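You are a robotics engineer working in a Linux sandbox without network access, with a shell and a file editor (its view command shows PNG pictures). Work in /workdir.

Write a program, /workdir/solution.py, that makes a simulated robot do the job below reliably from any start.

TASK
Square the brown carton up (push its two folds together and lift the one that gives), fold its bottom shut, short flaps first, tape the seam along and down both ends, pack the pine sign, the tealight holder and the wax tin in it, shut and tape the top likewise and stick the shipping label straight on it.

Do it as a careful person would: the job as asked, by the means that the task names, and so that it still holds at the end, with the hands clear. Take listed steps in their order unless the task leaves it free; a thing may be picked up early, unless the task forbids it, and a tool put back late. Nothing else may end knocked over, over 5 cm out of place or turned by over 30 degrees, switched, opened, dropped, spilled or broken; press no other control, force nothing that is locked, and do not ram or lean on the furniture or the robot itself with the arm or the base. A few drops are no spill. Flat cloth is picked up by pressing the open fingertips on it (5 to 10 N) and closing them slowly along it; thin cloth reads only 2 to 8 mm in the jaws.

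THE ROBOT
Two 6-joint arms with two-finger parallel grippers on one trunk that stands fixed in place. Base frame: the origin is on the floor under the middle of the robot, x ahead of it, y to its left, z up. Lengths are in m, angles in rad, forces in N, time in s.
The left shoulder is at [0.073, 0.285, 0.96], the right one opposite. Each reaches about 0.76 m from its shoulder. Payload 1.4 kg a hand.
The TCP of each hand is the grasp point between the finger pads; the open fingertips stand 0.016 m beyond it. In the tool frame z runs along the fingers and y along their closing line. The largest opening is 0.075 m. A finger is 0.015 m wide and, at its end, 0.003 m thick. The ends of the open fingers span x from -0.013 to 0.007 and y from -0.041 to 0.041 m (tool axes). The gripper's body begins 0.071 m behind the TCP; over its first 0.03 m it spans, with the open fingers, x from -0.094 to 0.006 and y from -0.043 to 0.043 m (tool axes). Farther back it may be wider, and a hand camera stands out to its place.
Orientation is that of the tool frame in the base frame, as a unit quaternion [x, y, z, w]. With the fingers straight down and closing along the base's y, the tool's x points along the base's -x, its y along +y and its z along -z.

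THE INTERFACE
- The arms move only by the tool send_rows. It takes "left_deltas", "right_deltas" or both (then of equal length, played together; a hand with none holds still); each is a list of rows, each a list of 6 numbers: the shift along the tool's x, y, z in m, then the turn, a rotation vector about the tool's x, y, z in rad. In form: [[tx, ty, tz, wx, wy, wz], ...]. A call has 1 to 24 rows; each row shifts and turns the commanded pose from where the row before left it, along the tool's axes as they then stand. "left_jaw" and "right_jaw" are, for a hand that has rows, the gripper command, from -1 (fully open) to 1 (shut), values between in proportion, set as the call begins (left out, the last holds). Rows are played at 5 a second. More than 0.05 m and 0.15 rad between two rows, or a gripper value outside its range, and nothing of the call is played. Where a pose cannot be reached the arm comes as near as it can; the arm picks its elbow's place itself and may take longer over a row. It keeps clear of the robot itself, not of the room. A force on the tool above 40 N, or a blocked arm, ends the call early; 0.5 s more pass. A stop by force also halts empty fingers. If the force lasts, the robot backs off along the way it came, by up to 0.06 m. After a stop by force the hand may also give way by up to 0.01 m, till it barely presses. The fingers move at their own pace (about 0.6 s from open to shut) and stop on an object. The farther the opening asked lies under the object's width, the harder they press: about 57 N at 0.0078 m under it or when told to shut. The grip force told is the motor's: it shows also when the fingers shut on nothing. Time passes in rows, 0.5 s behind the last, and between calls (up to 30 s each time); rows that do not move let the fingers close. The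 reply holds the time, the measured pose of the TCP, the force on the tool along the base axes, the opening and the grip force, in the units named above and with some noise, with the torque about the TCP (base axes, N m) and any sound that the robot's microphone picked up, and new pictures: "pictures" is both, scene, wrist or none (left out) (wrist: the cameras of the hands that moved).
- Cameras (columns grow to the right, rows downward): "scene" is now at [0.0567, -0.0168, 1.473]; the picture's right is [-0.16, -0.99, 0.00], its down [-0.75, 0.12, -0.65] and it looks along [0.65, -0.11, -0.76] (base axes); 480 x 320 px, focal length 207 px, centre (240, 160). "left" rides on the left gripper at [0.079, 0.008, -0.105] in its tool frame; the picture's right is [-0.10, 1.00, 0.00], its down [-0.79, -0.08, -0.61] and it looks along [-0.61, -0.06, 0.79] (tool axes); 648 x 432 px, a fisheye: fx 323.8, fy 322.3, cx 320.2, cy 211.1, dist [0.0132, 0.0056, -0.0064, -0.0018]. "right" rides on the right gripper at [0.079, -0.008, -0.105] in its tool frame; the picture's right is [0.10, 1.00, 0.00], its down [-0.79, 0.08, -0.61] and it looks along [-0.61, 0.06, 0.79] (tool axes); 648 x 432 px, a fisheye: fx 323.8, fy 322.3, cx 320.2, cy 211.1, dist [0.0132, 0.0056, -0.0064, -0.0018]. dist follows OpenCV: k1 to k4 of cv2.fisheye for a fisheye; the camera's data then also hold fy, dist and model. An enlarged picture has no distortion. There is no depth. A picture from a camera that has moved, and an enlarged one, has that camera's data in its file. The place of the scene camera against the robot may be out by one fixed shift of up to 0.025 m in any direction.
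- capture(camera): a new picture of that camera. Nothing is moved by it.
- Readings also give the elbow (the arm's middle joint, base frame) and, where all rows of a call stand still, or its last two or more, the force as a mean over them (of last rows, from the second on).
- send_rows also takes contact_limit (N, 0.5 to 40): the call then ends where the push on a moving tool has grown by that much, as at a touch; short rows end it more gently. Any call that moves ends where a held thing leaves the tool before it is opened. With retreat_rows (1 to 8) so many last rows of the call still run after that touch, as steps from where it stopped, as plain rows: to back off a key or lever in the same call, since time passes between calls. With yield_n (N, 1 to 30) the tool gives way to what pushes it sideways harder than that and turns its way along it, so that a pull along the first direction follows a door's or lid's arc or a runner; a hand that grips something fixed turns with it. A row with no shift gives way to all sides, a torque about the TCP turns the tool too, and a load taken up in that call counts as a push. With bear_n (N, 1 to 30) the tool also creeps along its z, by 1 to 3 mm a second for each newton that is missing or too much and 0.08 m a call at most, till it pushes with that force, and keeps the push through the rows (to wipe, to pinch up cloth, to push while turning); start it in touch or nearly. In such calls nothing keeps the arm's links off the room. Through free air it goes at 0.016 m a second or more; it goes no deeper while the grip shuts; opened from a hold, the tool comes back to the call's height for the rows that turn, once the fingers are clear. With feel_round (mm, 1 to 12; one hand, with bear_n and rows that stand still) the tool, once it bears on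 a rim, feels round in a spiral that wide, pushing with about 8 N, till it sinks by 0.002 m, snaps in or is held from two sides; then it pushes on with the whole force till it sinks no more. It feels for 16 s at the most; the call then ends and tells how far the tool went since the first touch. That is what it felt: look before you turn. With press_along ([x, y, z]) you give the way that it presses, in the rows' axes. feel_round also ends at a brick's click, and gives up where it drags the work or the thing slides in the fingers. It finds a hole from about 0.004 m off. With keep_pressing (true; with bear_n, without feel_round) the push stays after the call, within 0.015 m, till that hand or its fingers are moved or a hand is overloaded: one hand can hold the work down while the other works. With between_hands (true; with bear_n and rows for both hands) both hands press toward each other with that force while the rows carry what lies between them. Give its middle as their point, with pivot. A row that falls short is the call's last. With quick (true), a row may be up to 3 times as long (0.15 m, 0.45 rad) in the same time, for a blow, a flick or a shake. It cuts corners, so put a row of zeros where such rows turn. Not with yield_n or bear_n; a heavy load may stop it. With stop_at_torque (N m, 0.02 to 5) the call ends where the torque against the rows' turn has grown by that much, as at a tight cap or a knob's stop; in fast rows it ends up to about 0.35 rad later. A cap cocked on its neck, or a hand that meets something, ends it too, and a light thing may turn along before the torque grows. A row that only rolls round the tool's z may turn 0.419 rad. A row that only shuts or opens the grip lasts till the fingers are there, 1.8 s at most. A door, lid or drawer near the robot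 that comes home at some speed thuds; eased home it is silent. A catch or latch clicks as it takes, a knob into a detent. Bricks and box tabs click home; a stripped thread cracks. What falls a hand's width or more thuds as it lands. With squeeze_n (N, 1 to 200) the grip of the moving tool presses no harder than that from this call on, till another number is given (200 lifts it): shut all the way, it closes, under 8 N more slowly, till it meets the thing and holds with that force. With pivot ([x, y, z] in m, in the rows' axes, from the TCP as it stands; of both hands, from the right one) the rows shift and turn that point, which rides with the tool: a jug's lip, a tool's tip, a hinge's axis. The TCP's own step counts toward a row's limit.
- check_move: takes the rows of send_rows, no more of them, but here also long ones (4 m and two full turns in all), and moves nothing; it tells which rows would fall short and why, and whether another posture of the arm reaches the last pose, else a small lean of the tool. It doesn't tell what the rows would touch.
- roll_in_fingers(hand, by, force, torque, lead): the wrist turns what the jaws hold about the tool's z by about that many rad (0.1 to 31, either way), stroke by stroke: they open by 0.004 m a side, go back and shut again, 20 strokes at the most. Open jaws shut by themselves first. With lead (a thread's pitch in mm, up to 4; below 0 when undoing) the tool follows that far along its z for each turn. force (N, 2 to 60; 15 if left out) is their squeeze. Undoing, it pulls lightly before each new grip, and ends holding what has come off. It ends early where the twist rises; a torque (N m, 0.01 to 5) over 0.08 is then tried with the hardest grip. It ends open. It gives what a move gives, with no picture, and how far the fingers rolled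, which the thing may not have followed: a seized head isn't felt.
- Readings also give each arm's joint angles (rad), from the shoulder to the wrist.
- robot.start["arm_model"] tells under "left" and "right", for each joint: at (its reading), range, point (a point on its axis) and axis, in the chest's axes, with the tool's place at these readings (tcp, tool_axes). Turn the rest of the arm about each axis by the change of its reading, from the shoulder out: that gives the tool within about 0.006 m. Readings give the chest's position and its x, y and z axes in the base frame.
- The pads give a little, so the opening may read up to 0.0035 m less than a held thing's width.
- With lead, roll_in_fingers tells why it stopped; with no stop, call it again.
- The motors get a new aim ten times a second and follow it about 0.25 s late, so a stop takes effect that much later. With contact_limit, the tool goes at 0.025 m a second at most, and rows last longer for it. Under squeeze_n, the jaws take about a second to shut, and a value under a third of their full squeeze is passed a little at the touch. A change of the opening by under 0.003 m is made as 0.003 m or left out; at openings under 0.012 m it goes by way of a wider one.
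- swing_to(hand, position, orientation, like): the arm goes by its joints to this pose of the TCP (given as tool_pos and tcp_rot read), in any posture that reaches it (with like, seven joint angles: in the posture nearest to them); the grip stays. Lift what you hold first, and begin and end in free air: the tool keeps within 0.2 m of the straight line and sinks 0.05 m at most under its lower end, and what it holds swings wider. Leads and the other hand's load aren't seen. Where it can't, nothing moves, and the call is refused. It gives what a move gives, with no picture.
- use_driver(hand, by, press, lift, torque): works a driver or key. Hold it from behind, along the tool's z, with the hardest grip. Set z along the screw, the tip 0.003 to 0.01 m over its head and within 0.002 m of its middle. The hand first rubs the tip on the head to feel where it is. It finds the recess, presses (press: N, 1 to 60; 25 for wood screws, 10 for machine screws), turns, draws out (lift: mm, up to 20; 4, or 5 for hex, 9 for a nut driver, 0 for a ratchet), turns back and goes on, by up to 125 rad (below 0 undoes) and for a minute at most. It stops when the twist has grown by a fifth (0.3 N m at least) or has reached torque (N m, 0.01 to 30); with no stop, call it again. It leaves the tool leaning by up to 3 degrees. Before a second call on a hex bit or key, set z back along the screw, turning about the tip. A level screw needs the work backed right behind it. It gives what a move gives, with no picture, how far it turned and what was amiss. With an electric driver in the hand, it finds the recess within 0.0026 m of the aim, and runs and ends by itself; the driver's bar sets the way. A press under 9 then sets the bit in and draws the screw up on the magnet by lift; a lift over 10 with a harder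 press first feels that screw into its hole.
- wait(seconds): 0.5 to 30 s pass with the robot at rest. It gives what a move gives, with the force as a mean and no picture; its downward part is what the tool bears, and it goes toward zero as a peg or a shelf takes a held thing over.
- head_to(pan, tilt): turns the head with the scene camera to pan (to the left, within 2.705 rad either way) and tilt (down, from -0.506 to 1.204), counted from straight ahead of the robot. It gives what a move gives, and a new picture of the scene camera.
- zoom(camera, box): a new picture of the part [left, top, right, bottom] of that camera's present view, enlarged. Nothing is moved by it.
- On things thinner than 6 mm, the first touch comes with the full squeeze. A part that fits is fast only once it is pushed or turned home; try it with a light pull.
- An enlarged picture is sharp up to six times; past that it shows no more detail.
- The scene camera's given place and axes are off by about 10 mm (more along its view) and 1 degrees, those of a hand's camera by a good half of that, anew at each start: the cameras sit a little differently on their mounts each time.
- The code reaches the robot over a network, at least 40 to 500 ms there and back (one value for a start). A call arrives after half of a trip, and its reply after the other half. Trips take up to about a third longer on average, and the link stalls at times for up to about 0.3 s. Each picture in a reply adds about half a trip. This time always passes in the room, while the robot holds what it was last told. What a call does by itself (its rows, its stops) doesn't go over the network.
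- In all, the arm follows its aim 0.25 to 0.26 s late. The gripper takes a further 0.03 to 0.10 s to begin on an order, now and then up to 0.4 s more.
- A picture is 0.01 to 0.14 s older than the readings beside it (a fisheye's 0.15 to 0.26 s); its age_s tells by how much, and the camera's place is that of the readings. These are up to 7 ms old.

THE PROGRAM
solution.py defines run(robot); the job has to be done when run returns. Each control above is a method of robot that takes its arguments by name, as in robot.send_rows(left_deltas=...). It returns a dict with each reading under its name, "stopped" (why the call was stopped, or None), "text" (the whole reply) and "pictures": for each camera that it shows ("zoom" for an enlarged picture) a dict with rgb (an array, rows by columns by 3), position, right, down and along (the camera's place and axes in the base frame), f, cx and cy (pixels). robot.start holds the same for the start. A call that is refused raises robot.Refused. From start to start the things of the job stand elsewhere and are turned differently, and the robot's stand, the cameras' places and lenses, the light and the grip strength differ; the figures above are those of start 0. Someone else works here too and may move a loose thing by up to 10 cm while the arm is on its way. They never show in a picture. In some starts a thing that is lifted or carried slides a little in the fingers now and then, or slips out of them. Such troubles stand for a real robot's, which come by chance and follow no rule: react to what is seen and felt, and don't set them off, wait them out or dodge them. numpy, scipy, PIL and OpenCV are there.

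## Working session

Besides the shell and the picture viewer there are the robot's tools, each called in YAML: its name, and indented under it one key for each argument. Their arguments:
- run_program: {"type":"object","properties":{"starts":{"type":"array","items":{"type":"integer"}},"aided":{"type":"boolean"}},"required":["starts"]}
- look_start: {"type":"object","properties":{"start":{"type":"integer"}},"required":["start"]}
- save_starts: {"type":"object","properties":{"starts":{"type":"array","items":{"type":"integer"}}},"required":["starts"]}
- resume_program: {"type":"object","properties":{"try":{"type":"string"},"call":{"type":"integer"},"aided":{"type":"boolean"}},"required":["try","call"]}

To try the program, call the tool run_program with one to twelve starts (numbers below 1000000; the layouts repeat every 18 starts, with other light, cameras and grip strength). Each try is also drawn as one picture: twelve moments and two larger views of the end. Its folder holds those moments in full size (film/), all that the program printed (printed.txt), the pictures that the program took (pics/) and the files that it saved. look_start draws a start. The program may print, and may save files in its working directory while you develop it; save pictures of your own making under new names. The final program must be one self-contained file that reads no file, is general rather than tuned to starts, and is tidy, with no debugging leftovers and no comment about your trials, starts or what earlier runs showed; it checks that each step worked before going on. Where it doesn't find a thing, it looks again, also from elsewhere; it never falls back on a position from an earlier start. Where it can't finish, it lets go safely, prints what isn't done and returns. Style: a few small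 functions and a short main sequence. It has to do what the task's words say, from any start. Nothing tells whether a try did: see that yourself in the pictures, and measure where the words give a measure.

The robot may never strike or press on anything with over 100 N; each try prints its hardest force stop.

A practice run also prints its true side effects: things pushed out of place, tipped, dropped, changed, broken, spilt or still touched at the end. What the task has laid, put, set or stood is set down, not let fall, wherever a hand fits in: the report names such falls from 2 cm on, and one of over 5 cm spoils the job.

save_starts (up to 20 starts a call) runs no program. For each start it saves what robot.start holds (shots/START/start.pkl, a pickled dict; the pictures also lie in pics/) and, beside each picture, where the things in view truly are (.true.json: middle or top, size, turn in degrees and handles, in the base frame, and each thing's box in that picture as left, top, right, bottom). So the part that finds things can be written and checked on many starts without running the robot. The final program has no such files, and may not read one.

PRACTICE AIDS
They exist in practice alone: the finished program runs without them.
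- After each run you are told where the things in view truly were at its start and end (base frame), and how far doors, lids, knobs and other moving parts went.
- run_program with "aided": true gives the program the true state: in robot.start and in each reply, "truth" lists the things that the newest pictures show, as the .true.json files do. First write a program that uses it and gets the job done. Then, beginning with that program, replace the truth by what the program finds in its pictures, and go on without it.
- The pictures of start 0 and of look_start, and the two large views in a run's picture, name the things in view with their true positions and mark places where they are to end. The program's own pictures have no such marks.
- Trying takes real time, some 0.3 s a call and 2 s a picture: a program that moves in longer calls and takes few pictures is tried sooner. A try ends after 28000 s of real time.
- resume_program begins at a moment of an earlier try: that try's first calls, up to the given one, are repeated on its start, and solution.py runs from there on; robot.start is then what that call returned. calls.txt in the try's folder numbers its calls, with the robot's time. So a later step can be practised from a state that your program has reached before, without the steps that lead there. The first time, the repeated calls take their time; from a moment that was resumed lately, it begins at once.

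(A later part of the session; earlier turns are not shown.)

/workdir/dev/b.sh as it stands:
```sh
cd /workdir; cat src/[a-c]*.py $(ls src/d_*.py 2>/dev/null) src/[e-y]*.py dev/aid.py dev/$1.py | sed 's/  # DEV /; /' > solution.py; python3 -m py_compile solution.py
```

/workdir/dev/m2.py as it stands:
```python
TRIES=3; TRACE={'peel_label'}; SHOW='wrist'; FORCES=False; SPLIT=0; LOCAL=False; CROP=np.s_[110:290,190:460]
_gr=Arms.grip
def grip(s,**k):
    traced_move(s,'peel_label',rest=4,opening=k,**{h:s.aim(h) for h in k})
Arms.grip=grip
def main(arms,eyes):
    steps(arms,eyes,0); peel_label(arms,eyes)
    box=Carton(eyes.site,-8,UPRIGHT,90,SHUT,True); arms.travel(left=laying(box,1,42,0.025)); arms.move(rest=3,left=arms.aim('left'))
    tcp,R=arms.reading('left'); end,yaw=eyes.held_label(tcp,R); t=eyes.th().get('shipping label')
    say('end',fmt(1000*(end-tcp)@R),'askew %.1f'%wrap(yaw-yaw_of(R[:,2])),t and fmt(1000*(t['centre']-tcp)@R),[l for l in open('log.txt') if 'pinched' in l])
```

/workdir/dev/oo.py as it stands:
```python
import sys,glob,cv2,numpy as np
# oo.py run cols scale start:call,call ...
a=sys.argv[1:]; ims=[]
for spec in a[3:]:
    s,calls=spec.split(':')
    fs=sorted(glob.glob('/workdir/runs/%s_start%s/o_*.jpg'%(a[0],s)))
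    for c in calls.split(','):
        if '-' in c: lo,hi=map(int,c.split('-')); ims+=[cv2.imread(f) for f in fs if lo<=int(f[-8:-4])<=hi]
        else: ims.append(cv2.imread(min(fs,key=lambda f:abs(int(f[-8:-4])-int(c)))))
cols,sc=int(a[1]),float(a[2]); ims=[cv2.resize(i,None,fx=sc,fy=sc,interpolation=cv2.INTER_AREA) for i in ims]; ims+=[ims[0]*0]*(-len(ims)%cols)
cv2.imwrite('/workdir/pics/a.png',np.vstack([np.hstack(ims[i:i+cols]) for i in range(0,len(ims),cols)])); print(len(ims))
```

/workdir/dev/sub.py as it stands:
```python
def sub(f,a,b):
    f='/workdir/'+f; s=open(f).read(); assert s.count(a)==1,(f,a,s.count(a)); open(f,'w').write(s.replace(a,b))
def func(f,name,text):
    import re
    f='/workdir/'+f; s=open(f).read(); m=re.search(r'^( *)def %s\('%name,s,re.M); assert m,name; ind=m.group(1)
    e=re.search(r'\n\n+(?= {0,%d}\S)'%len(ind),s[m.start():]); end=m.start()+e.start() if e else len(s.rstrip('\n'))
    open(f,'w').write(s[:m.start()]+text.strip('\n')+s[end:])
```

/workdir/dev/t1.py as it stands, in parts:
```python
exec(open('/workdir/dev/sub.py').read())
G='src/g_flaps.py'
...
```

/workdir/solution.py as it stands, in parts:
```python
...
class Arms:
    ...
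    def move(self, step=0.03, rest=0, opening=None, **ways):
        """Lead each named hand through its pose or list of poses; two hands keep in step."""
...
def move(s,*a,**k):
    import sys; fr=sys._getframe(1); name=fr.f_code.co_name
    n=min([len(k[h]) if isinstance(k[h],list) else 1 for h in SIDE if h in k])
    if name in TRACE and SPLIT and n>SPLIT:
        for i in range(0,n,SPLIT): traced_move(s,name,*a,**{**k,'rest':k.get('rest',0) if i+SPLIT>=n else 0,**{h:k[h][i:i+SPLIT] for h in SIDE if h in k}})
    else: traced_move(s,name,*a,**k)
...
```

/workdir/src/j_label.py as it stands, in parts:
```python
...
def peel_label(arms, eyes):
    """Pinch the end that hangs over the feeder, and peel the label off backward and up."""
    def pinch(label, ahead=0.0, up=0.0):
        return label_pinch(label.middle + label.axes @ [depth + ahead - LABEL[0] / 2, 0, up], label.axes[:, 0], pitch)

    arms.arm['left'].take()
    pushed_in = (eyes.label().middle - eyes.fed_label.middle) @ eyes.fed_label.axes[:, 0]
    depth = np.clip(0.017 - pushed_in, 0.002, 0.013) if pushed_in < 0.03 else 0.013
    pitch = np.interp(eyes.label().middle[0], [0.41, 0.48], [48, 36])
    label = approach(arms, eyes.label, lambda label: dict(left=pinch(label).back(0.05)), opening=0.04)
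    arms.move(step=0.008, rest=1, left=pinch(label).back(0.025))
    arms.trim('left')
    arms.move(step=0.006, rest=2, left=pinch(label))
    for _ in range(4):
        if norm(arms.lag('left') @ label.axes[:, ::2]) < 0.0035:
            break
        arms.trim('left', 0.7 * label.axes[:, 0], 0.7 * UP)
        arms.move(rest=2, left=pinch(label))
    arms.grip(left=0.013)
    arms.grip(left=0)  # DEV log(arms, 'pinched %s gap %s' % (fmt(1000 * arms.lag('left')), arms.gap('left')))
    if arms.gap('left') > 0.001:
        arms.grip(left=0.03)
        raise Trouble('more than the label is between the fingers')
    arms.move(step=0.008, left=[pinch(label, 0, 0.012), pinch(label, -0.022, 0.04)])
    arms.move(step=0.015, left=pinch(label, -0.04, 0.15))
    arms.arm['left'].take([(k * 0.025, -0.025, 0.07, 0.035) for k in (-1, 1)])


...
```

```bash
cd /workdir; ls runs/176_start33 runs/176_start33/pics | tail -30; tail -8 runs/176_start33/calls.txt | cut -c1-400; for s in 11 17 14 4 13; do echo $s; grep -h "peel_\|pinched" runs/176_start$s/log.txt | cut -c1-140; done
```

```text
126_zoom.json
126_zoom.png
127_zoom.json
127_zoom.png
128_zoom.json
128_zoom.png
129_zoom.json
129_zoom.png
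130_zoom.json
130_zoom.png
131_zoom.json
131_zoom.png
132_zoom.json
132_zoom.png
133_zoom.json
133_zoom.png
134_zoom.json
134_zoom.png
135_zoom.json
135_zoom.png
137_zoom.json
137_zoom.png
140_left.json
140_left.png
142_left.json
142_left.png
144_left.json
144_left.png
146_scene.json
146_scene.png
114 227.9 s send_rows
115 228.2 s capture
116 230.6 s send_rows
117 230.8 s capture
118 233.0 s send_rows
119 233.3 s capture
120 234.6 s send_rows
121 237.6 s head_to
11
 174 #102 > peel_label
 185 #109  .peel_ L(-3 -1 -4) T 0 (0.400 0.024) y-7 a2
 187 #111  .peel_ L(-1 -1 -1) T 0 (0.400 0.024) y-7 a2
 189 #113  .peel_ L(-1 -1 -1) T 0 (0.400 0.024) y-7 a2
 191 #115  .peel_ L(-12 -5 -16) T 0 (0.400 0.024) y-7 a2
 191 #115 pinched (-12 -5 -16) gap 0.0002
 193 #117  .peel_ L(-2 0 4) T 0 (0.400 0.024) y-7 a2
 196 #119  .peel_ L(-6 0 -3) T 0 (0.400 0.024) y-7 a2
end (6 12 118) askew 0.1 (1 11 66) [' 191 #115 pinched (-12 -5 -16) gap 0.0002\n']
17
 201 #106 > peel_label
 216 #113  .peel_ L(-3 0 -2) T 0 (0.341 0.015) y11 a2
 218 #115  .peel_ L(0 -2 -3) T 0 (0.341 0.015) y11 a2
 220 #117  .peel_ L(1 -2 0) T 0 (0.341 0.015) y11 a2
 223 #119  .peel_ L(-12 -6 -17) T 0 (0.341 0.015) y11 a2
 223 #119 pinched (-12 -6 -17) gap 0.0
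 226 #121  .peel_ L(-2 -1 -2) T 0 (0.341 0.015) y11 a2
 228 #123  .peel_ L(-4 -3 -4) T 0 (0.341 0.015) y11 a2
end (6 14 114) askew 1.3 (1 8 68) [' 223 #119 pinched (-12 -6 -17) gap 0.0\n']
14
 198 #108 > peel_label
 211 #115  .peel_ L(2 2 2) T 0 (0.330 -0.005) y-0 a2
 214 #117  .peel_ L(-5 -3 -4) T 0 (0.330 -0.005) y-0 a2
 215 #119  .peel_ L(-7 -5 -6) T 0 (0.330 -0.005) y-0 a2
 217 #121  .peel_ L(-8 -7 -6) T 0 (0.330 -0.005) y-0 a2
 218 #123  .peel_ L(-8 -7 -6) T 0 (0.330 -0.005) y-0 a2
 220 #125  .peel_ L(-4 -7 -2) T 0 (0.330 -0.005) y-0 a2
 223 #127  .peel_ L(-4 -7 -2) T 0 (0.330 -0.005) y-0 a2
 225 #129  .peel_ L(-11 -8 -13) T 0 (0.330 -0.005) y-0 a2
 225 #129 pinched (-11 -8 -13) gap 0.0003
 227 #131  .peel_ L(2 -4 0) T 0 (0.330 -0.005) y-0 a2
 230 #133  .peel_ L(6 -3 3) T 0 (0.330 -0.005) y-0 a2
end (4 18 106) askew -0.2 (3 8 55) [' 225 #129 pinched (-11 -8 -13) gap 0.0003\n']
4
 197 #104 > peel_label
 212 #111  .peel_ L(-2 -2 -1) T 0 (0.498 -0.123) y-4 a2
 215 #113  .peel_ L(-1 -1 -1) T 0 (0.497 -0.123) y-4 a2
 217 #115  .peel_ L(-2 -1 -1) T 0 (0.497 -0.123) y-4 a2
 220 #117  .peel_ L(-11 -2 -14) T 0 (0.498 -0.123) y-4 a2
 220 #117 pinched (-11 -2 -14) gap 0.0
 223 #119  .peel_ L(1 4 4) T 0 (0.497 -0.123) y-4 a2
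 225 #121  .peel_ L(-3 2 0) T 0 (0.498 -0.123) y-4 a2
end (7 14 116) askew -0.9 (2 16 61) [' 220 #117 pinched (-11 -2 -14) gap 0.0\n']
13
 171 #103 > peel_label
 181 #110  .peel_ L(0 -4 -3) T 0 (0.452 0.007) y10 a2
 183 #112  .peel_ L(-1 -1 -1) T 0 (0.452 0.007) y10 a2
 185 #114  .peel_ L(-1 -1 -1) T 0 (0.452 0.007) y10 a2
 187 #116  .peel_ L(-15 -5 -18) T 0 (0.452 0.007) y10 a2
 187 #116 pinched (-15 -5 -18) gap 0.0003
 189 #118  .peel_ L(-1 4 10) T 0 (0.452 0.007) y10 a2
 192 #120  .peel_ L(-4 2 3) T 0 (0.452 0.007) y10 a2
end (0 17 109) askew -1.1 (-6 14 56) [' 187 #116 pinched (-15 -5 -18) gap 0.0003\n']
```

```bash
cd /workdir; cat src/b_arms.py; cat dev/aid.py
```

```text
# ---------------------------------------------------------------- the arms

LOW = np.array([-2.5, -1.536, 0.3, -1.536, -1.536, -2.059])
HIGH = np.array([2.5, 2.059, 3.054, 1.536, 1.536, 2.059])
EASY_LOW = np.where(np.arange(6) == 2, 0.8, LOW)  # a straighter elbow makes the joints' friction read as a large force
DRAG = np.array([0.005, 0.016, 0.019, 0.02, 0.018, 0.013])
STIFFNESS = np.array([80.0, 80, 80, 10, 10, 10])
PLATE = Block(np.array([-0.04, 0, 0.875]), np.eye(3), np.array([0.2, 0.42, 0.022]))
PALM = [(x, y, -0.085, 0.016) for x in (-0.08, -0.044, -0.008) for y in (-0.035, 0, 0.035)]
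PALM += [(0.085, 0, -0.112, 0.022), (0.04, 0, -0.12, 0.01), (-0.044, 0, -0.11, 0.03), (-0.044, 0, -0.166, 0.03)]
FINGER = np.array([(-0.044, 0.034, -0.068, 0.014), (-0.032, 0.021, -0.046, 0.014), (-0.018, 0.008, -0.022, 0.011)])
BODY_BALLS = 11 + len(PALM) + 2 * len(FINGER) + 2


# How far each arm's six joints and its shoulder are from what the robot takes them to be; see Eyes.gauge_arms.
AS_TOLD = np.zeros(9)
FAULTS = dict.fromkeys(SIDE, AS_TOLD)


def shoulder(hand, fault):
    return fault[6:] + [0.06, 0.3 * SIDE[hand], 0.96]


def chain(hand, q, fault=None):
    """The tool's place and axes, and points along the arm, for the motors' angles q."""
    fault = FAULTS[hand] if fault is None else fault
    yaw, lift, elbow, pitch, side, roll = np.moveaxis(q + fault[:6], -1, 0)[..., None]
    out = np.cos(yaw) * AHEAD + np.sin(yaw) * LEFT

    def ray(angle):
        return np.cos(angle) * out + np.sin(angle) * UP

    fore = np.pi / 2 - lift - elbow
    points = [shoulder(hand, fault) + 0.02 * out]
    for length, angle in ((0.264, fore + elbow), (0.06, fore + np.pi / 2), (0.245, fore), (0.074, fore - pitch)):
        points.append(points[-1] + length * ray(angle))
    z = np.cos(side) * ray(fore - pitch) + np.sin(side) * np.cross(UP, out)
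    under = ray(fore - pitch - np.pi / 2)
    x = np.cos(roll) * under + np.sin(roll) * np.cross(z, under)
    return points[-1] + 0.044 * x + 0.1662 * z, np.stack([x, np.cross(z, x), z], -1), points


def solve(hand, tcp, axes, fault=None):
    """The motors' angles for a pose, and by how much the tightest joint keeps within its range."""
    fault = FAULTS[hand] if fault is None else fault
    x, z = axes[..., 0], axes[..., 2]
    w = tcp - 0.1662 * z - 0.044 * x - shoulder(hand, fault)
    out = unit(w * [1, 1, 0])
    side = np.arcsin(np.clip((z * np.cross(UP, out)).sum(-1), -1, 1))
    dip = np.arctan2(-z[..., 2], (z * out).sum(-1))
    r, h = norm(w[..., :2]) - 0.02 - 0.074 * np.cos(dip), w[..., 2] + 0.074 * np.sin(dip)
    a, b, d = 0.264, np.hypot(0.245, 0.06), np.hypot(r, h)
    upper = np.arctan2(h, r) + np.arccos(np.clip((a * a + d * d - b * b) / (2 * a * d), -1, 1))
    fore = np.arctan2(h - a * np.sin(upper), r - a * np.cos(upper)) - np.arctan2(0.06, 0.245)
    under = -np.sin(dip)[..., None] * out - np.cos(dip)[..., None] * UP
    roll = np.arctan2((x * np.cross(z, under)).sum(-1), (x * under).sum(-1))
    q = np.stack([np.arctan2(w[..., 1], w[..., 0]), np.pi / 2 - upper, upper - fore, dip + fore, side, roll], -1) - fault[:6]
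    return q, np.minimum(np.minimum(q - LOW, HIGH - q).min(-1), 10 * (a + b - d))


def joints(hand, poses):
    return solve(hand, np.array([p.tcp for p in poses]), np.array([p.axes for p in poses]))


def jacobian(hand, q, at):
    tcp, axes, _ = chain(hand, q + 1e-4 * np.eye(7, 6))
    points = tcp + axes @ at
    return (points[:6] - points[6]) / 1e-4


def sag(hand, q):
    """How far the joints hang below their motors, by their play and under the arm's weight."""
    tcp, axes, (root, elbow, bend, wrist, knuckle) = chain(hand, q + 1e-4 * np.eye(7, 6))
    energy = (7.4 * (root + elbow) + 4.9 * (bend + wrist) + 3.9 * (wrist + knuckle) + 7.8 * (tcp + axes @ [-0.035, 0, -0.105])) @ UP
    torque = (energy[6] - energy[:6]) / 1e-4
    return 0.06 * torque / STIFFNESS + 0.004 * np.tanh(torque / 0.1)


def balls(hand, q, opening=0.0, held=(), fault=None):
    """Balls (x, y, z, radius) that fill the arm, the hand and what it holds, all but the fingertips."""
    tcp, axes, (root, elbow, bend, wrist, knuckle) = chain(hand, q, fault)
    fingers = [(FINGER + [0, opening / 2, 0, 0]) * [1, k, 1, 1] for k in (-1, 1)]
    tool = np.vstack([PALM, *fingers, np.reshape(held, (-1, 4))])
    links = [(root, elbow, k, 0.042) for k in (0.4, 0.7, 1)] + [(bend, wrist, k / 6, 0.037) for k in range(7)]
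    links += [(wrist, knuckle, 0.6, 0.042)]
    middles = np.concatenate([np.stack([a + k * (b - a) for a, b, k, _ in links], -2),
                              tcp[..., None, :] + tool[:, :3] @ np.swapaxes(axes, -1, -2)], -2)
    radii = np.broadcast_to([link[3] for link in links] + list(tool[:, 3]), middles.shape[:-1])
    return np.concatenate([middles, radii[..., None]], -1)


def apart(a, b):
    a, b = a[..., :, None, :], b[..., None, :, :]
    return (norm(a[..., :3] - b[..., :3]) - a[..., 3] - b[..., 3]).min((-1, -2))


class Arm:
    """One soft arm. It is led ahead of its joints' friction and bent by the force that is wanted."""

    def __init__(self, name, q):
        self.name = name
        self.opening = 0.075
        self.take()
        self.restart(q)

    def pose(self, q):
        return chain(self.name, q + sag(self.name, q))[:2]

    def restart(self, q, sure=False):
        tcp, axes = self.pose(q)
        self.command, self.aim, self.sure = chain(self.name, q, AS_TOLD)[:2], Pose(tcp + axes @ TIP, axes), sure
        self.lead, self.bias = np.zeros(6), ZERO

    def take(self, held=(), weight=0.0, weight_at=ZERO, origin=None):
        """Note the load, as balls in the tool's axes, and the pose in which it was taken."""
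        self.held, self.weight, self.weight_at, self.origin = held, weight, weight_at, origin

    def balls(self, q):
        tips = [(-0.003, k * self.opening / 2, 0.008, 0.01) for k in (-1, 1)]
        return balls(self.name, q, self.opening, [*tips, *self.held])

    def row(self, aim):
        """Step the command toward aim, and give that step as a row."""
        before, q = joints(self.name, [self.aim, aim])[0]
        self.aim, self.lead = aim, np.clip(self.lead + 8 * (q - before), -DRAG, DRAG)
        torque = jacobian(self.name, q, aim.at) @ aim.force + self.weight * jacobian(self.name, q, self.weight_at) @ UP
        q = solve(self.name, aim.tcp + self.bias, aim.axes)[0] - sag(self.name, q) + self.lead + torque / STIFFNESS
        tcp, axes, _ = chain(self.name, np.clip(q, LOW + 0.02, HIGH - 0.02), AS_TOLD)
        p, R = self.command
        shift, spin = R.T @ (tcp - p), Rot.from_matrix(R.T @ axes).as_rotvec()
        k = 1 / max(1, norm(shift) / 0.049, norm(spin) / 0.148)
        self.command = p + k * R @ shift, R @ Rot.from_rotvec(k * spin).as_matrix()
        return [float(k * v) for v in (*shift, *spin)]


def of_hand(value, hand):
    return value.get(hand) if isinstance(value, dict) else value


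def between(a, b, k):
    start = a.tcp + a.axes @ b.at
    spin = Rot.from_matrix(a.axes.T @ b.axes).as_rotvec()
    return Pose(start + k * (b.point - start), a.axes @ Rot.from_rotvec(k * spin).as_matrix(),
                a.force + k * (b.force - a.force), b.at)


def row_count(a, b, step):
    shift = norm(a.tcp + a.axes @ b.at - b.point) / step
    spin = Rot.from_matrix(a.axes.T @ b.axes).magnitude() / min(0.13, 0.06 + 3 * step)
    return int(np.ceil(max(1, shift, spin, norm(b.force - a.force) / 2.5) - 1e-6))


class Arms:
    """Both arms, the newest readings, and the things that the arms have to keep clear of."""

    def __init__(self, robot):
        self.robot, self.reply, self.things, self.heard = robot, robot.start, {}, set()
        self.arm = {hand: Arm(hand, self.angles(hand)) for hand in SIDE}
        self.chance = np.random.default_rng(0)

    def angles(self, hand):
        return solve(hand, np.array(self.reply[hand + '_tool_pos']), Rot.from_quat(self.reply[hand + '_tcp_rot']).as_matrix(), AS_TOLD)[0]

    def reading(self, hand):
        return self.arm[hand].pose(self.angles(hand))

    def aim(self, hand):
        return self.arm[hand].aim

    def where(self, hand, at=None):
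        tcp, axes = self.reading(hand)
        return tcp + axes @ (self.aim(hand).at if at is None else at)

    def lag(self, hand):
        return self.aim(hand).point - self.where(hand)

    def span(self):
        return norm(self.where('left') - self.where('right'))

    def gap(self, hand):
        return self.reply[hand + '_finger_gap']

    def body(self, hand):
        return self.arm[hand].balls(self.angles(hand))

    def move(self, step=0.03, rest=0, opening=None, **ways):
        """Lead each named hand through its pose or list of poses; two hands keep in step."""
        ways, aims = {h: [self.aim(h)] + ([w] if isinstance(w, Pose) else list(w)) for h, w in ways.items()}, []
        for i in range(1, min(map(len, ways.values()))):
            count = max(row_count(w[i - 1], w[i], step) for w in ways.values())
            aims += [{hand: between(w[i - 1], w[i], (k + 1) / count) for hand, w in ways.items()} for k in range(count)]
        aims += aims[-1:] * rest
        jaws = {hand: of_hand(opening, hand) for hand in ways if of_hand(opening, hand) is not None}
        for hand, width in jaws.items():
            self.arm[hand].opening = width
        while aims:
            aims = aims[self.play(aims[:24], jaws):]

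    def play(self, aims, jaws):
        """Send one row for each of the aims, and tell how many were played. That open fingers lose touch is no trouble."""
        arms = [self.arm[hand] for hand in aims[0]]
        self.reply = self.robot.send_rows(**{arm.name + '_deltas': [arm.row(aim[arm.name]) for aim in aims] for arm in arms},
                                          **{hand + '_jaw': 1 - width / 0.0375 for hand, width in jaws.items()})
        self.heard.update(re.findall(r'\w+', ' '.join(re.findall(r'^heard.*', self.reply['text'], re.M))))
        short = re.findall(r'(\w+) hand out of reach.*?: row ([\d, ]+).*?short by ([\d.]+)', self.reply['text'])
        if not self.reply['stopped'] and all(len(rows.split()) * float(by) < 0.015 for _, rows, by in short):
            for hand, _, _ in short:
                self.arm[hand].sure = False
            return len(aims)
        lost = re.search(r'row (\d+) \((\w+) hand\): the held thing left', self.reply['stopped'] or '')
        if lost and lost[2] in SIDE and self.arm[lost[2]].opening > 0:
            for arm in arms:
                arm.command, arm.aim = chain(arm.name, self.angles(arm.name), AS_TOLD)[:2], aims[:int(lost[1])][-1][arm.name]
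            return int(lost[1])
        for arm in arms:
            arm.restart(self.angles(arm.name))
        raise Trouble('the arm was stopped: ' + (self.reply['stopped'] or 'out of reach'))

    def grip(self, **openings):
        self.move(rest=4, opening=openings, **{hand: self.aim(hand) for hand in openings})

    def trim(self, hand, *directions):
        """Make up for what the hand lags behind its aim, in all directions or in the given ones."""
        lag, arm = self.lag(hand), self.arm[hand]
        arm.bias = np.clip(arm.bias + 0.8 * (sum(d * (d @ lag) for d in directions) if directions else lag), -0.03, 0.03)

    def reach(self, step=0.012, **poses):
        """Move hands through free air to their poses, and make up for what they fall short."""
        self.move(step=step, rest=1, **poses)
        for _ in range(2):
            if max(norm(self.lag(hand)) for hand in poses) < 0.005:
                return
            for hand in poses:
                self.trim(hand)
            self.move(rest=2, **poses)

    def clearance(self, body, ignore=()):
        middles, radii = body[..., :3], body[..., 3]
        gaps = [thing.gap(middles) for name, thing in self.things.items() if name not in ignore]
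        gaps = np.min([middles[..., 2] - TABLE, PLATE.gap(middles), *gaps], 0) - radii
        return np.minimum(gaps.min(-1), apart(body[..., :2, :], body[..., 11:, :]))

    def room(self, ignore=(), opening=0.0, **ways):
        """How much room (m) the arms have in the tightest of these poses; a joint near its end counts as tight."""
        rooms, bodies = [], []
        for hand, poses in ways.items():
            q, margin = joints(hand, poses)
            width = of_hand(opening, hand)
            bodies.append(balls(hand, q, width, self.arm[hand].held))
            believed = balls(hand, q, width, fault=AS_TOLD)
            rooms += [margin.min() / 6, self.clearance(bodies[-1], ignore).min(), (PLATE.gap(believed[..., :3]) - believed[..., 3]).min()]
        return min(rooms + [apart(*bodies).min() + 0.01] if len(bodies) == 2 else rooms)

    def route(self, hand, goal, other, ignore):
        """Joint angles along a smooth way to goal that keeps clear of the things and of the other arm's way."""
        arm, t = self.arm[hand], np.linspace(0, 1, len(other))[:, None]
        a, b = np.clip(joints(hand, [arm.aim, goal])[0], LOW, HIGH)
        low = np.min([a, b, EASY_LOW], 0)

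        def way(bends):
            return np.clip(a + t * (b - a) + 3 * t * (1 - t) * ((1 - t) * bends[:, :1] + t * bends[:, 1:]), low, HIGH)

        def shortfall(bends):
            body = arm.balls(way(bends))
            gaps = np.minimum(self.clearance(body, ignore), apart(body[..., 5::2, :], other[..., 5::2, :]) - 0.015)
            need = np.minimum(gaps[0, 0] + 0.12 * t.T, gaps[0, -1] + 0.12 * (1 - t.T))
            return np.maximum(np.minimum(need, 0.03) - gaps, 0).max(1)

        raised = np.array([joints(hand, [pose.back(0.02).moved(by * UP) for pose in (arm.aim, goal)])[0] for by in (0.05, 0.12)])
        tries = np.concatenate([np.zeros((1, 2, 6)), raised - [(2 * a + b) / 3, (a + 2 * b) / 3]])
        for spread in (0.35, 0.35, 0.25, 0.25, 0.15, 0.15, 0.1, 0.1):
            best = tries[None, np.argmin(100 * shortfall(tries) + 0.2 * norm(tries).sum(1))]
            if shortfall(best)[0] < 0.002:
                break
            tries = np.concatenate([best, best + spread * self.chance.normal(size=(100, 2, 6))])
        return way(best)[0]

    def travel(self, opening=None, ignore=(), **goals):
        """Bring hands through free air to their goals, and settle them there."""
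        for hand in goals:
            self.arm[hand].opening = max(self.arm[hand].opening, of_hand(opening, hand) or 0)
            if not self.arm[hand].sure:
                self.resume(hand)
        bodies, ways = {hand: np.repeat(self.body(hand)[None], 17, 0) for hand in SIDE}, {}
        for hand, goal in goals.items():
            ways[hand] = self.route(hand, goal, bodies[OTHER[hand]], ignore)
            bodies[hand] = self.arm[hand].balls(ways[hand])
            self.arm[hand].bias = ZERO
        stride = max(np.abs(np.diff(q, axis=0)).max() for q in ways.values())
        every = max(k for k in (1, 2, 4) if k == 1 or k * stride < 0.12)
        for hand, q in ways.items():
            tcp, axes, _ = chain(hand, q[every:-1:every])
            ways[hand] = [Pose(p, R, ZERO, ZERO) for p, R in zip(tcp, axes)] + [goals[hand]]
< truncated lines 294-309 >
...ms.items()})

    def set_down(self, hand, pose, opening):
        self.travel(**{hand: pose.moved(0.03 * UP)})
        self.move(step=0.006, rest=1, **{hand: pose.moved(-0.004 * UP)})
        self.arm[hand].take()
        self.move(**{hand: pose})
        self.grip(**{hand: opening})
        self.move(step=0.02, **{hand: pose.back(0.08)})

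    def park(self, *hands, aside=0.5):
        """Take hands up and aside, out of the head's view."""
        self.travel(**{h: Pose(np.array([0.22, aside * SIDE[h], 0.975]), down(np.interp(aside, [0.1, 0.5], [-45, 50]) * SIDE[h])) for h in hands or SIDE})


def down(yaw=0.0):
    """Fingers straight down, the hand's camera on the side that is nearest at yaw 0."""
    return yawed(yaw) @ np.diag([-1.0, 1, -1])


def in_step(*moments):
    return {hand: [moment[hand] for moment in moments] for hand in moments[0]}


def best(score, *choices):
    """The combination of choices that scores highest; of equals, the first."""
    return max(itertools.product(*choices), key=lambda c: score(*c))


# ======== development only: truth-backed eyes, logging ========
import pickle, os
np.set_printoptions(precision=3, suppress=True, linewidth=160)
def carton_fit(th):
    def model(x):
        K=Rot.from_rotvec(x[3:6]).as_matrix(); H,L,W=K.T; a=x[6]; d=-np.cos(a)*L+np.sin(a)*W; n=np.sin(a)*L+np.cos(a)*W; o=x[:3]
        side={'front':(o-0.075*d-0.00175*W,L,0.051),'back':(o+0.075*d+0.00175*W,-L,0.051),'left':(o+0.105*L+0.00175*n,d,0.047),'right':(o-0.105*L-0.00175*n,-d,0.047)}
        r=[]
        for k,(p,ax,h) in side.items():
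            t=th.get('brown carton %s wall'%k)
            if t: r+=[*(p-t['centre']),*(0.1*(H+t['axis'])),0.1*(a-np.radians(180-t['now'] if k=='back' else t['now']))]
            for e,sg in (('bottom',1),('top',-1)):
                t=th.get('brown carton %s %s flap'%(k,e))
                if t: r+=[*(p-sg*h*H-t['pivot']),*(0.1*(sg*ax-t['axis']))]
        return r+[1e-5*(a-np.pi/2)]*7
    top=None
    for b in (0,1.57,-1.57,3.0):
        s=least_squares(model,[0.4,0,0.82,0,b,0,1.4])
        if top is None or s.cost<top.cost: top=s
        if top.cost<2e-5: break
    x=top.x
    return x[:3],Rot.from_rotvec(x[3:6]).as_matrix(),np.degrees(x[6])
def true_carton(th,old):
    o,K,a=carton_fit(th); yaw=yaw_of(K[:,1])-90; H=yawed(yaw).T@K[:,0]
    pitch=np.degrees(np.arctan2(-H[2],H[0])); turns=int(round(pitch/90))%4
    foot=on_table(o+(0.075*cos(a)*K[:,1] if turns==0 else 0))
    names={1:('front bottom','back bottom','left bottom','right bottom'),3:('back top','front top','left top','right top')}.get(turns)
    flaps=tuple(th.get('brown carton %s flap'%n,{'now':old.flaps[i]})['now'] for i,n in enumerate(names)) if names else (0,0,0,0)
    box=Carton(foot,yaw,turns,a,flaps)
    return box,(wrap(pitch,90),np.degrees(np.arcsin(K[2,1])),o[2]-box.middle[2])
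def true_gun(t,G0):
    c=np.array(t['centre']); d=np.array(t['handles'][0])-c
    def f(w):
        G=Rot.from_rotvec(w).as_matrix()@G0; n=G[:,0]
        return [*((G@[-0.0935,-0.017,0]-d)/0.0005),(np.degrees(np.arccos(np.clip(G[2,2],-1,1)))-t['tilt'])/0.3,*(0.02*w),wrap(yaw_of(n)-t['yaw'])/0.5]
    G=yawed(t['yaw']) if t['tilt']<3 else Rot.from_rotvec(least_squares(f,np.zeros(3)).x).as_matrix()@G0
    return Gun(c+G@[0.1415,-0.0505,0],G)
def true_block(t):
    lo,hi=t['foot_top_z']; return Block(np.array([*t['centre'][:2],(lo+hi)/2]),yawed(t['yaw']),np.array([*t['size'][:2],hi-lo])/2)
LAST={}
def overlay(v,name,*shapes):
    im=(v.picture['rgb']*(0.65+0.35*v.open)[...,None]).astype(np.uint8)
    for s in shapes:
        for u in v.project(Sketch(s,v.eye,0.005).points): cv2.circle(im,tuple(int(k) for k in np.round(u)),0,(0,255,255),-1)
    cv2.putText(im,'%d %s'%(CALLS[0],name),(4,14),0,0.5,(255,255,0),1); cv2.imwrite('o_%04d.jpg'%CALLS[0],im[...,::-1])
def show_box(b): return '%d (%.3f %.3f) y%.0f a%.0f%s'%(b.turns,*b.foot[:2],b.yaw,b.skew,np.round(b.flaps).astype(int) if b.turns%2 else '')
class DevEyes(Eyes):
    said=None
    def look(s,*a,**k):
        s.view=v=Eyes.look(s,*a,**k); import sys; pic=dict(v.picture); pic['rgb']=cv2.imencode('.png',pic['rgb'])[1]
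        with open('data.pkl','ab') as f:
            pickle.dump(dict(tag=sys._getframe(1).f_code.co_name,call=CALLS[0],pic=pic,truth=LAST.get('truth'),mount=s.mount.copy(),box=s.box and tuple(s.box),hidden=s.hidden(k.get('with_load',True)),
                whole=None if s.whole.picture is getattr(s,'kept',None) else s.whole.picture,pose={h:s.arms.reading(h) for h in SIDE},things={k:tuple(t) for k,t in s.things.items()}),f)
        s.kept=s.whole.picture; return v
    def th(s): return {t['name']:t for t in LAST.get('truth') or []}
    def shows_carton(s,view,box,plainly):
        ok=Eyes.shows_carton(s,view,box,plainly); q=view.quality(solid(box.faces()),'card'); overlay(view,show_box(box)+' q%.2f %.2f %.2f'%q,solid(box.faces())); text='BOX '+show_box(box); th=s.th()
        if sum('wall' in n or 'flap' in n for n in th)>=4:
            t,off=true_carton(th,box); e=1000*(box.foot-t.foot)[:2]
            if t.turns!=box.turns or np.abs(e).max()>6 or abs(t.yaw-box.yaw)>2.5 or abs(t.skew-box.skew)>2.5 or np.abs(np.subtract(t.flaps,box.flaps)).max()>6: text+=' TRUE '+show_box(t)
            if max(abs(off[0]),abs(off[1]))>2.5: text+=' OFF %.0f %.0f'%off[:2]
        else: text+=' ?'
        if not ok or q[1]<0.13: text+=' Q %.2f %.2f %.2f'%q
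        if not ok or s.said is None or s.said.turns!=box.turns or norm(s.said.foot-box.foot)>0.004 or np.abs(carton_numbers(s.said)-carton_numbers(box)).max()>2.5 or 'TRUE' in text: log(s.arms,text)
        s.said=box; return ok
    def gun(s):
        try: g=Eyes.gun(s)
        except Trouble: overlay(s.view,'no gun'); raise
        overlay(s.view,'gun q%.2f %.2f %.2f'%s.view.quality(gun_shape(g),'red'),gun_shape(g)); t=s.th().get('red tape gun')
        if t and norm(g.roller-true_gun(t,g.axes).roller)>0.007: log(s.arms,'gun err %s tilt %s'%(np.round(1000*(g.roller-true_gun(t,g.axes).roller)),t['tilt']))
        return g
    def held_gun(s,guess):
        try: g=Eyes.held_gun(s,guess)
        except Trouble: overlay(s.view,'no held gun',gun_shape(guess)); raise
        overlay(s.view,'held q%.2f %.2f %.2f'%s.view.quality(gun_shape(g),'red'),gun_shape(g)); t=s.th().get('red tape gun')
        log(s.arms,'held gun off %s %s true %s'%(np.round(1000*(g.roller-guess.roller)),np.degrees(Rot.from_matrix(g.axes@guess.axes.T).as_rotvec()).round(),np.round(1000*(true_gun(t,g.axes).roller-guess.roller)) if t else '?'))
        return g
import builtins
LOUD=[False]
def print(*a):
    with open('log.txt','a') as f: builtins.print(*a,file=f)
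    if LOUD[0]: builtins.print(*a)
def say(*a):
    print(*a)
    if not LOUD[0]: builtins.print(*a)
def troubled(arms,eyes,title,trouble):
    import traceback; tb=traceback.extract_tb(trouble.__traceback__)
    say('#%d T %s: %s'%(CALLS[0],'>'.join(f.name for f in tb[1:] if f.name not in ('g','expect','move','traced_move','call')),str(trouble)[:110])); save()
    if eyes.whole is not None: overlay(eyes.look(eyes.box.middle+0.04*UP,0.27),'trouble')
def steps(arms,eyes,last=99):
    while STEP[0]<min(last+1,len(STEPS)):
        log(arms,'STEP %d %s'%(STEP[0],STEPS[STEP[0]][0])); save()
        if not attempt(arms,eyes,*STEPS[STEP[0]]): say('FAILED step',STEP[0],'#%d'%CALLS[0]); return
        STEP[0]+=1
    save(); say('DONE to step',STEP[0]-1,'#%d'%CALLS[0])
def log(arms,text): print('%4.0f #%d %s'%(arms.reply['time'],CALLS[0],text))
CALLS=[0]
class Counted:
    def __init__(s,r): s._r=r; s.start=r.start; s.Refused=r.Refused
    def __getattr__(s,n):
        def call(**k):
            CALLS[0]+=1; r=getattr(s._r,n)(**k); LAST['truth']=r.get('truth')
            extra=[l for l in r.get('text','').split('\n') if l and not l.startswith(('time','left','right','chest','head','stops so far','stopped in','picture','zoom','truth'))]
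            extra+=[l.replace('out of reach, approached as far as the arm can:','') for l in r.get('text','').split('\n') if 'out of reach' in l]
            if extra and n=='send_rows': print('     #%d'%CALLS[0],' | '.join(extra)[:150])
            return r
        return call
def traced(name):
    f=globals()[name]
    def g(arms,*a,**k):
        log(arms,'> '+name); save(); return f(arms,*a,**k)
    g.__name__=name; globals()[name]=g
for n in 'lay_out push_folds press_over shift stand_up lay_down ease_short_flaps fold_short_flaps shut_long_flaps crease_long_flap tow pick_gun tack run_strip pick_good draw_near stow_good peel_label lay_label rub_label let_go'.split(): traced(n)
CROP=np.s_[80:293,160:480]; ONLY=None; TRACE=set(); SHOW='wrist'; FORCES=False; SPLIT=0; LOCAL=False
def fmt(v): return '('+' '.join('%d'%round(k) for k in v)+')'
_move=Arms.move
def move(s,*a,**k):
    import sys; fr=sys._getframe(1); name=fr.f_code.co_name
    n=min([len(k[h]) if isinstance(k[h],list) else 1 for h in SIDE if h in k])
    if name in TRACE and SPLIT and n>SPLIT:
        for i in range(0,n,SPLIT): traced_move(s,name,*a,**{**k,'rest':k.get('rest',0) if i+SPLIT>=n else 0,**{h:k[h][i:i+SPLIT] for h in SIDE if h in k}})
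    else: traced_move(s,name,*a,**k)
def traced_move(s,name,*a,**k):
    _move(s,*a,**k)
    if name in TRACE:
        hands=[h for h in SIDE if h in k]; text=' '.join('%s%s%s'%(h[0].upper(),fmt(1000*s.lag(h)),'F'+fmt(s.reply[h+'_force']) if FORCES else '') for h in hands); th={}
        for h in ([h for h in hands if ONLY in (None,h)] if SHOW=='wrist' else ['zoom'] if SHOW=='zoom' else []):
            if h=='zoom': v=EYE[0].look(np.mean([s.aim(h).point for h in hands],0),0.16); im=v.picture['rgb'].copy()
            else: r=s.robot.capture(camera=h); im=cv2.resize(r['pictures'][h]['rgb'][CROP],(480,320),interpolation=cv2.INTER_CUBIC); im=(255*(im/255)**0.7).astype(np.uint8)
            th.update({t['name']:t for t in LAST['truth'] or []})
            cv2.putText(im,'%d %s %s'%(CALLS[0],name,h),(4,14),0,0.5,(255,255,0),1); cv2.imwrite('o_%04d.jpg'%CALLS[0],im[...,::-1])
        if sum('wall' in n or 'flap' in n for n in th)>=2:
            t,off=true_carton(th,EYE[0].box); text+=' T '+show_box(t)+(' OFF %.0f %.0f %.3f'%off if max(abs(off[0]),abs(off[1]),500*abs(off[2]))>2.5 else '')
            if LOCAL:
                o,K,_=carton_fit(th); text+=' in '+' '.join(fmt(1000*K.T@(s.where(h)-o))+fmt(100*K.T@s.reading(h)[1][:,2]) for h in hands)
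            elif t.turns==0: text+=''.join(' %s%.0f'%(''.join(w[0] for w in n.split()[2:4]),v['now']) for n,v in th.items() if 'flap' in n and abs(v['now'])>1)
        if 'red tape gun' in th and len(s.arm['left'].held):
            b=EYE[0].box; g0=MORE.get('hold',WORK_HOLD).gun(*s.reading('left')); g=true_gun(th['red tape gun'],g0.axes)
            text+=' G%s rot%s apart %.0f'%(fmt(1000*(g.roller-b.top)@b.axes),fmt(np.degrees(Rot.from_matrix(g.axes@g0.axes.T).as_rotvec())@b.axes),1000*apart(s.body('left'),s.body('right')))
        log(s,' .%s %s'%(name[:5],text))
Arms.move=move; EYE=[]
_play=Arms.play
def play(s,aims,jaws):
    import sys; n=_play(s,aims,jaws)
    for h in aims[0]:
        p,R=s.arm[h].command; tcp,A,_=chain(h,s.angles(h),AS_TOLD)
        if norm(p-tcp)>0.032:
            with open('defl.txt','a') as f: builtins.print(CALLS[0],sys._getframe(4).f_code.co_name,h,'%.0f %.2f %.1f %.1f'%(1000*norm(p-tcp),Rot.from_matrix(R.T@A).magnitude(),norm(s.aim(h).force),norm(s.reply[h+'_force'])),file=f)
    return n
Arms.play=play
_route=Arms.route
def route(s,hand,goal,other,ignore):
    q=_route(s,hand,goal,other,ignore); b=s.arm[hand].balls(q); g=np.minimum(s.clearance(b,ignore),apart(b,other))
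    if g.min()<min(0.012,g[0]-0.004,g[-1]-0.004): print('     #%d ROUTE'%CALLS[0],hand,np.round(1000*g[::2]).astype(int))
    return q
Arms.route=route
_row=Arm.row
def row(s,aim):
    q,m=joints(s.name,[aim])
    if m[0]<-0.03 and CALLS[0]!=getattr(s,'warned',None): s.warned=CALLS[0]; print('     #%d REACH'%CALLS[0],s.name,aim.point,q[0].round(1),m.round(2))
    return _row(s,aim)
Arm.row=row

STEP=[0]
def save(name=None):
    e=EYE[0]; a=e.arms
    if e.whole is None: return
    st=dict(e={k:(tuple(v) if isinstance(v,tuple) else v) for k,v in e.__dict__.items() if k in('mount','box','site','table_edge','lying_gun','label_side')},whole=e.whole.picture,
        things={k:tuple(t) for k,t in a.things.items()},arm={h:{k:(tuple(v) if k in ('aim','origin') and v is not None else v) for k,v in a.arm[h].__dict__.items()} for h in SIDE},calls=CALLS[0],time=a.reply['time'],at=np.r_[a.reading('left')[0],a.reading('right')[0]],
        more={k:tuple(v) for k,v in e.gun_places.items()},step=STEP[0],faults=dict(FAULTS),q=np.r_[a.angles('left'),a.angles('right')])
    pickle.dump(st,open('s_%d.pkl'%CALLS[0],'wb'))
    if name: log(a,'saved '+name)
MORE={}
def restore(run):
    import glob; p=np.r_[EYE[0].arms.angles('left'),EYE[0].arms.angles('right')]
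    st=min((pickle.load(open(f,'rb')) for f in glob.glob('/workdir/runs/%s/s_*.pkl'%(run if '_' in run else run+'_*'))),key=lambda st:0.01*abs(st.get('time',0)-EYE[0].arms.reply['time'])+0.3*norm(st['q']-p)); FAULTS.update(st['faults']); e=EYE[0]; a=e.arms; e.__dict__.update(st['e']); e.box=Carton(*e.box); e.lying_gun=Gun(*e.lying_gun); e.whole=View(st['whole'],e.mount)
    a.things.update({k:Block(*t) for k,t in st['things'].items()}); CALLS[0]=st['calls']; e.gun_places={k:Gun(*v) for k,v in st['more'].items()}; STEP[0]=st.get('step',0)
    if abs(st['time']-a.reply['time'])>0.6: print('RESTORE MISMATCH',st['time'],a.reply['time'])
    for h in SIDE: a.arm[h].__dict__.update(st['arm'][h]); a.arm[h].aim=Pose(*a.arm[h].aim); a.arm[h].origin=a.arm[h].origin and Pose(*a.arm[h].origin)
def run(robot):
    import traceback
    robot=Counted(robot); arms=Arms(robot)
    EYE.append(EYES(robot,arms))
    try: main(arms,EYE[0])
    except Trouble as e: say('#%d TROUBLE %s'%(CALLS[0],e))
    except Exception: say(traceback.format_exc()[-700:])
    robot.head_to(pan=2.5,tilt=-0.4)
EYES=DevEyes

def peek(arms,hand,eye,target,name='peek'):
    """wrist camera at eye looking at target"""
    c=np.array([0.079,0,-0.105]); v=unit(np.array([-0.61,0,0.79])); C=frame(v,np.array([0.79,0,0.61])); best_=None
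    for spin in range(0,360,20):
        R=frame(target-eye,UP+0.01*AHEAD)@yawed(spin)@C.T; p=Pose(eye,R,ZERO,c); r=arms.room(opening=0,**{hand:[p]})
        if best_ is None or r>best_[0]: best_=r,p
    if best_[0]<0: print('peek no room',best_[0]); return
    arms.travel(opening=0,**{hand:best_[1]}); im=arms.robot.capture(camera=hand)['pictures'][hand]['rgb']; im=cv2.resize(im[56:376,84:564],(480,320)); im=(255*(im/255)**0.7).astype(np.uint8)
    cv2.putText(im,'%d %s %s'%(CALLS[0],name,hand),(4,14),0,0.5,(255,255,0),1); cv2.imwrite('o_%04d.jpg'%CALLS[0],im[...,::-1])
def ends(arms,eyes):
    b=eyes.box
    for h in SIDE: peek(arms,h,b.top+SIDE[h]*0.27*b.along+0.12*UP-0.05*b.across,b.top+SIDE[h]*0.105*b.along-0.03*UP)
    arms.park()
```

```bash
cd /workdir; python3 dev/oo.py 176 3 1 33:115,117,119 17:113,117,119 4:111,115,117
```

```text
9
```

View /workdir/pics/a.png

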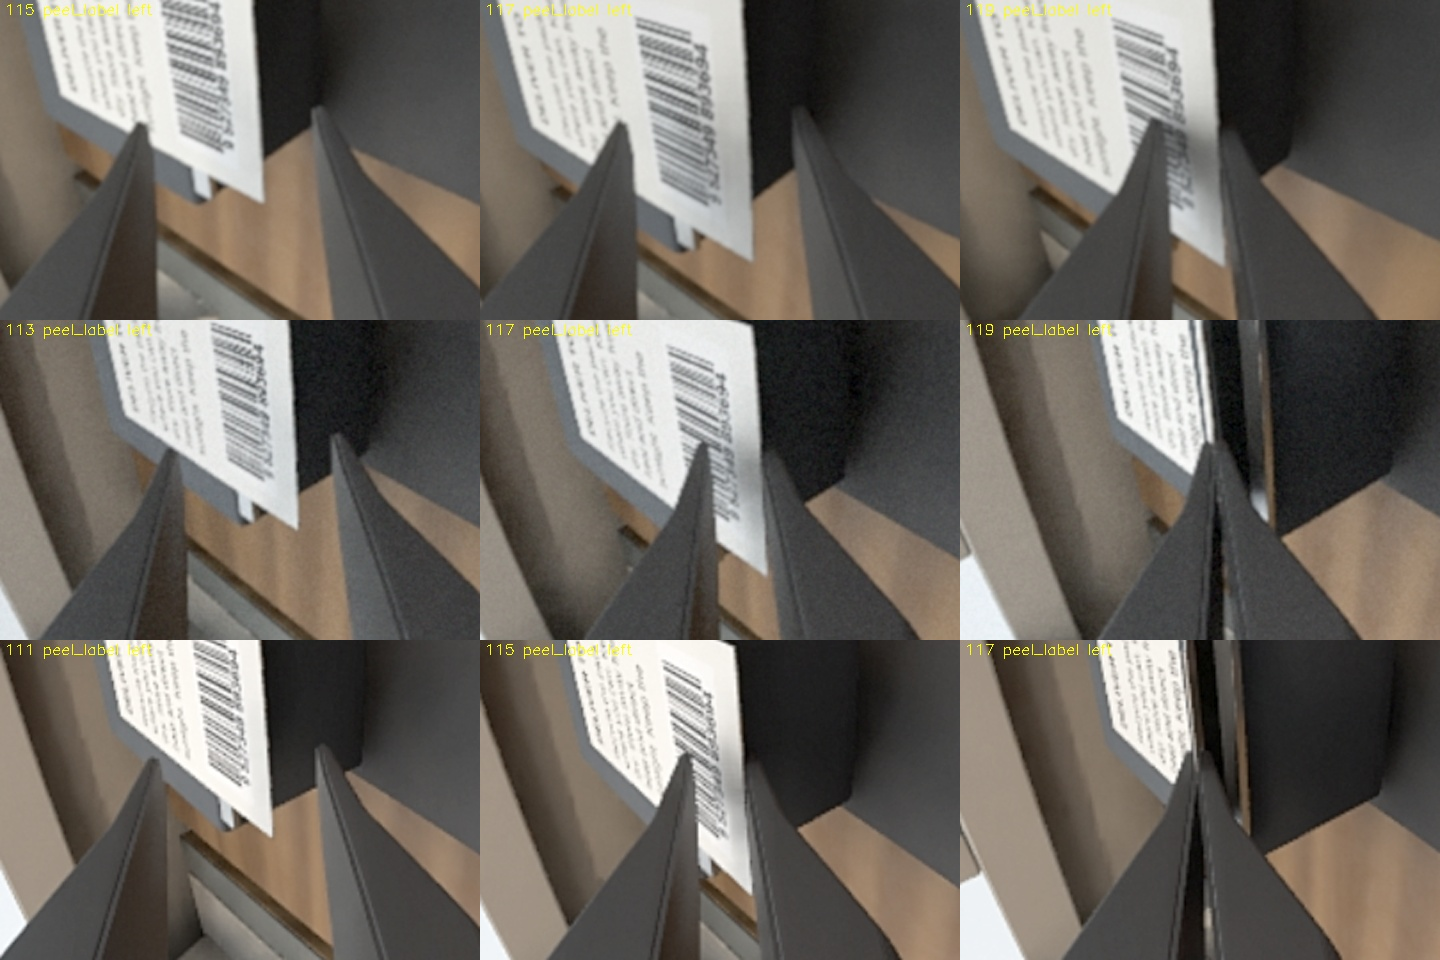

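```bash
cd /workdir; python3 - <<'E'
exec(open('/workdir/dev/sub.py').read())
sub('src/j_label.py','''    arms.grip(left=0.013)
    arms.grip(left=0)  # DEV log''','''    for opening, ahead, up in ((0.013, 0, 0), (0.0065, 0.002, 0.005), (0, 0.007, 0.013)):
        arms.move(rest=3, opening=opening, left=pinch(label, ahead, up))  # DEV log''')
sub('src/j_label.py','''left=[pinch(label, 0, 0.012), pinch(label, -0.022, 0.04)])''','''left=pinch(label, -0.022, 0.04))''')
sub('dev/m2.py','FORCES=False','FORCES=True')
E
sh dev/b.sh m2; python3 -m py_compile solution.py; cat src/y_flow.py src/z_main.py
```

```text
# ---------------------------------------------------------------- the job


def look_round(arms, eyes):
    arms.park()
    eyes.survey()
    eyes.gauge_arms()
    eyes.take_stock()
    eyes.site = choose_site(arms, eyes.box)
    eyes.gun_places = dict(home=eyes.lying_gun, stand=gun_stand(arms))
    for name in GOODS:
        eyes.good(name)


STEPS = [('finding the things', look_round),
         ('laying the tape gun aside', move_gun, 'stand'),
         ('squaring the carton up', square_up),
         ('standing it bottom up', turn_to, BOTTOM_UP),
         ('easing the short bottom flaps', ease_bottom),
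         ('folding the short bottom flaps', fold_short_flaps),
         ('shutting and taping the bottom', seal),
         ('turning the carton upright', turn_to, UPRIGHT),
         ('opening it wide', open_up),
         *((f'packing the {name}', pack, name) for name in GOODS),
         ('folding the short top flaps', fold_short_flaps),
         ('shutting and taping the top', seal),
         ('putting the tape gun back', move_gun, 'home'),
         ('laying the label on', put_label),
         ('rubbing the label on', rub_label)]
TRIES = 4


def let_go(arms, eyes):
    """Ease off, put back what is carried and take both hands out of the way."""
    for hand, arm in arms.arm.items():
        arm.bias = ZERO
        if arm.origin is not None and arms.gap(hand) < 0.01:
            arm.take()
    arms.things['carton'] = eyes.box.block()._replace(half=eyes.box.block().half + 0.02)
    pinching = {hand: 0.03 for hand, arm in arms.arm.items() if arm.origin is None and arm.opening < 0.0005 < arms.gap(hand)}
    with contextlib.suppress(Trouble):
        arms.move(rest=3, opening=pinching, **{hand: Pose(arms.where(hand, TIP), arms.reading(hand)[1]) for hand in SIDE})
    for hand, arm in arms.arm.items():
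        for _ in range(4):
            with contextlib.suppress(Trouble):
                arms.withdraw(hand)
            if arms.things['carton'].gap(arms.where(hand)) > 0.02:
                break
        if arm.origin is not None:
            arms.move(step=0.015, **{hand: arms.aim(hand).moved(0.06 * UP)})
            arms.set_down(hand, arm.origin, 0.075)
    arms.park()


def attempt(arms, eyes, title, step, *what):
    """Do a step; after trouble, let go, look at everything anew and try it again. Tells whether it is done."""
    for count in range(TRIES):
        try:
            if count:
                let_go(arms, eyes)
                eyes.take_stock()
            step(arms, eyes, *what)
            eyes.or_else = []
            return True
        except (Trouble, arms.robot.Refused) as trouble:
            print(f'Trouble {title}: {trouble}')  # DEV troubled(arms, eyes, title, trouble)
    return False


def give_up(arms, eyes):
    """Let go of everything, and put the tape gun back if that can be done."""
    for step, *what in ((let_go,), (move_gun, 'home'))[:2 if eyes.gun_places else 1]:
        with contextlib.suppress(Trouble, arms.robot.Refused):
            step(arms, eyes, *what)


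def run(robot):
    arms = Arms(robot)
    eyes = Eyes(robot, arms)
    for index, step in enumerate(STEPS):
        if not attempt(arms, eyes, *step):
            give_up(arms, eyes)
            print('Not done: ' + '; '.join(title for title, *_ in STEPS[index:]) + '.')
            return
    print('The carton is packed, taped and labelled.')
```

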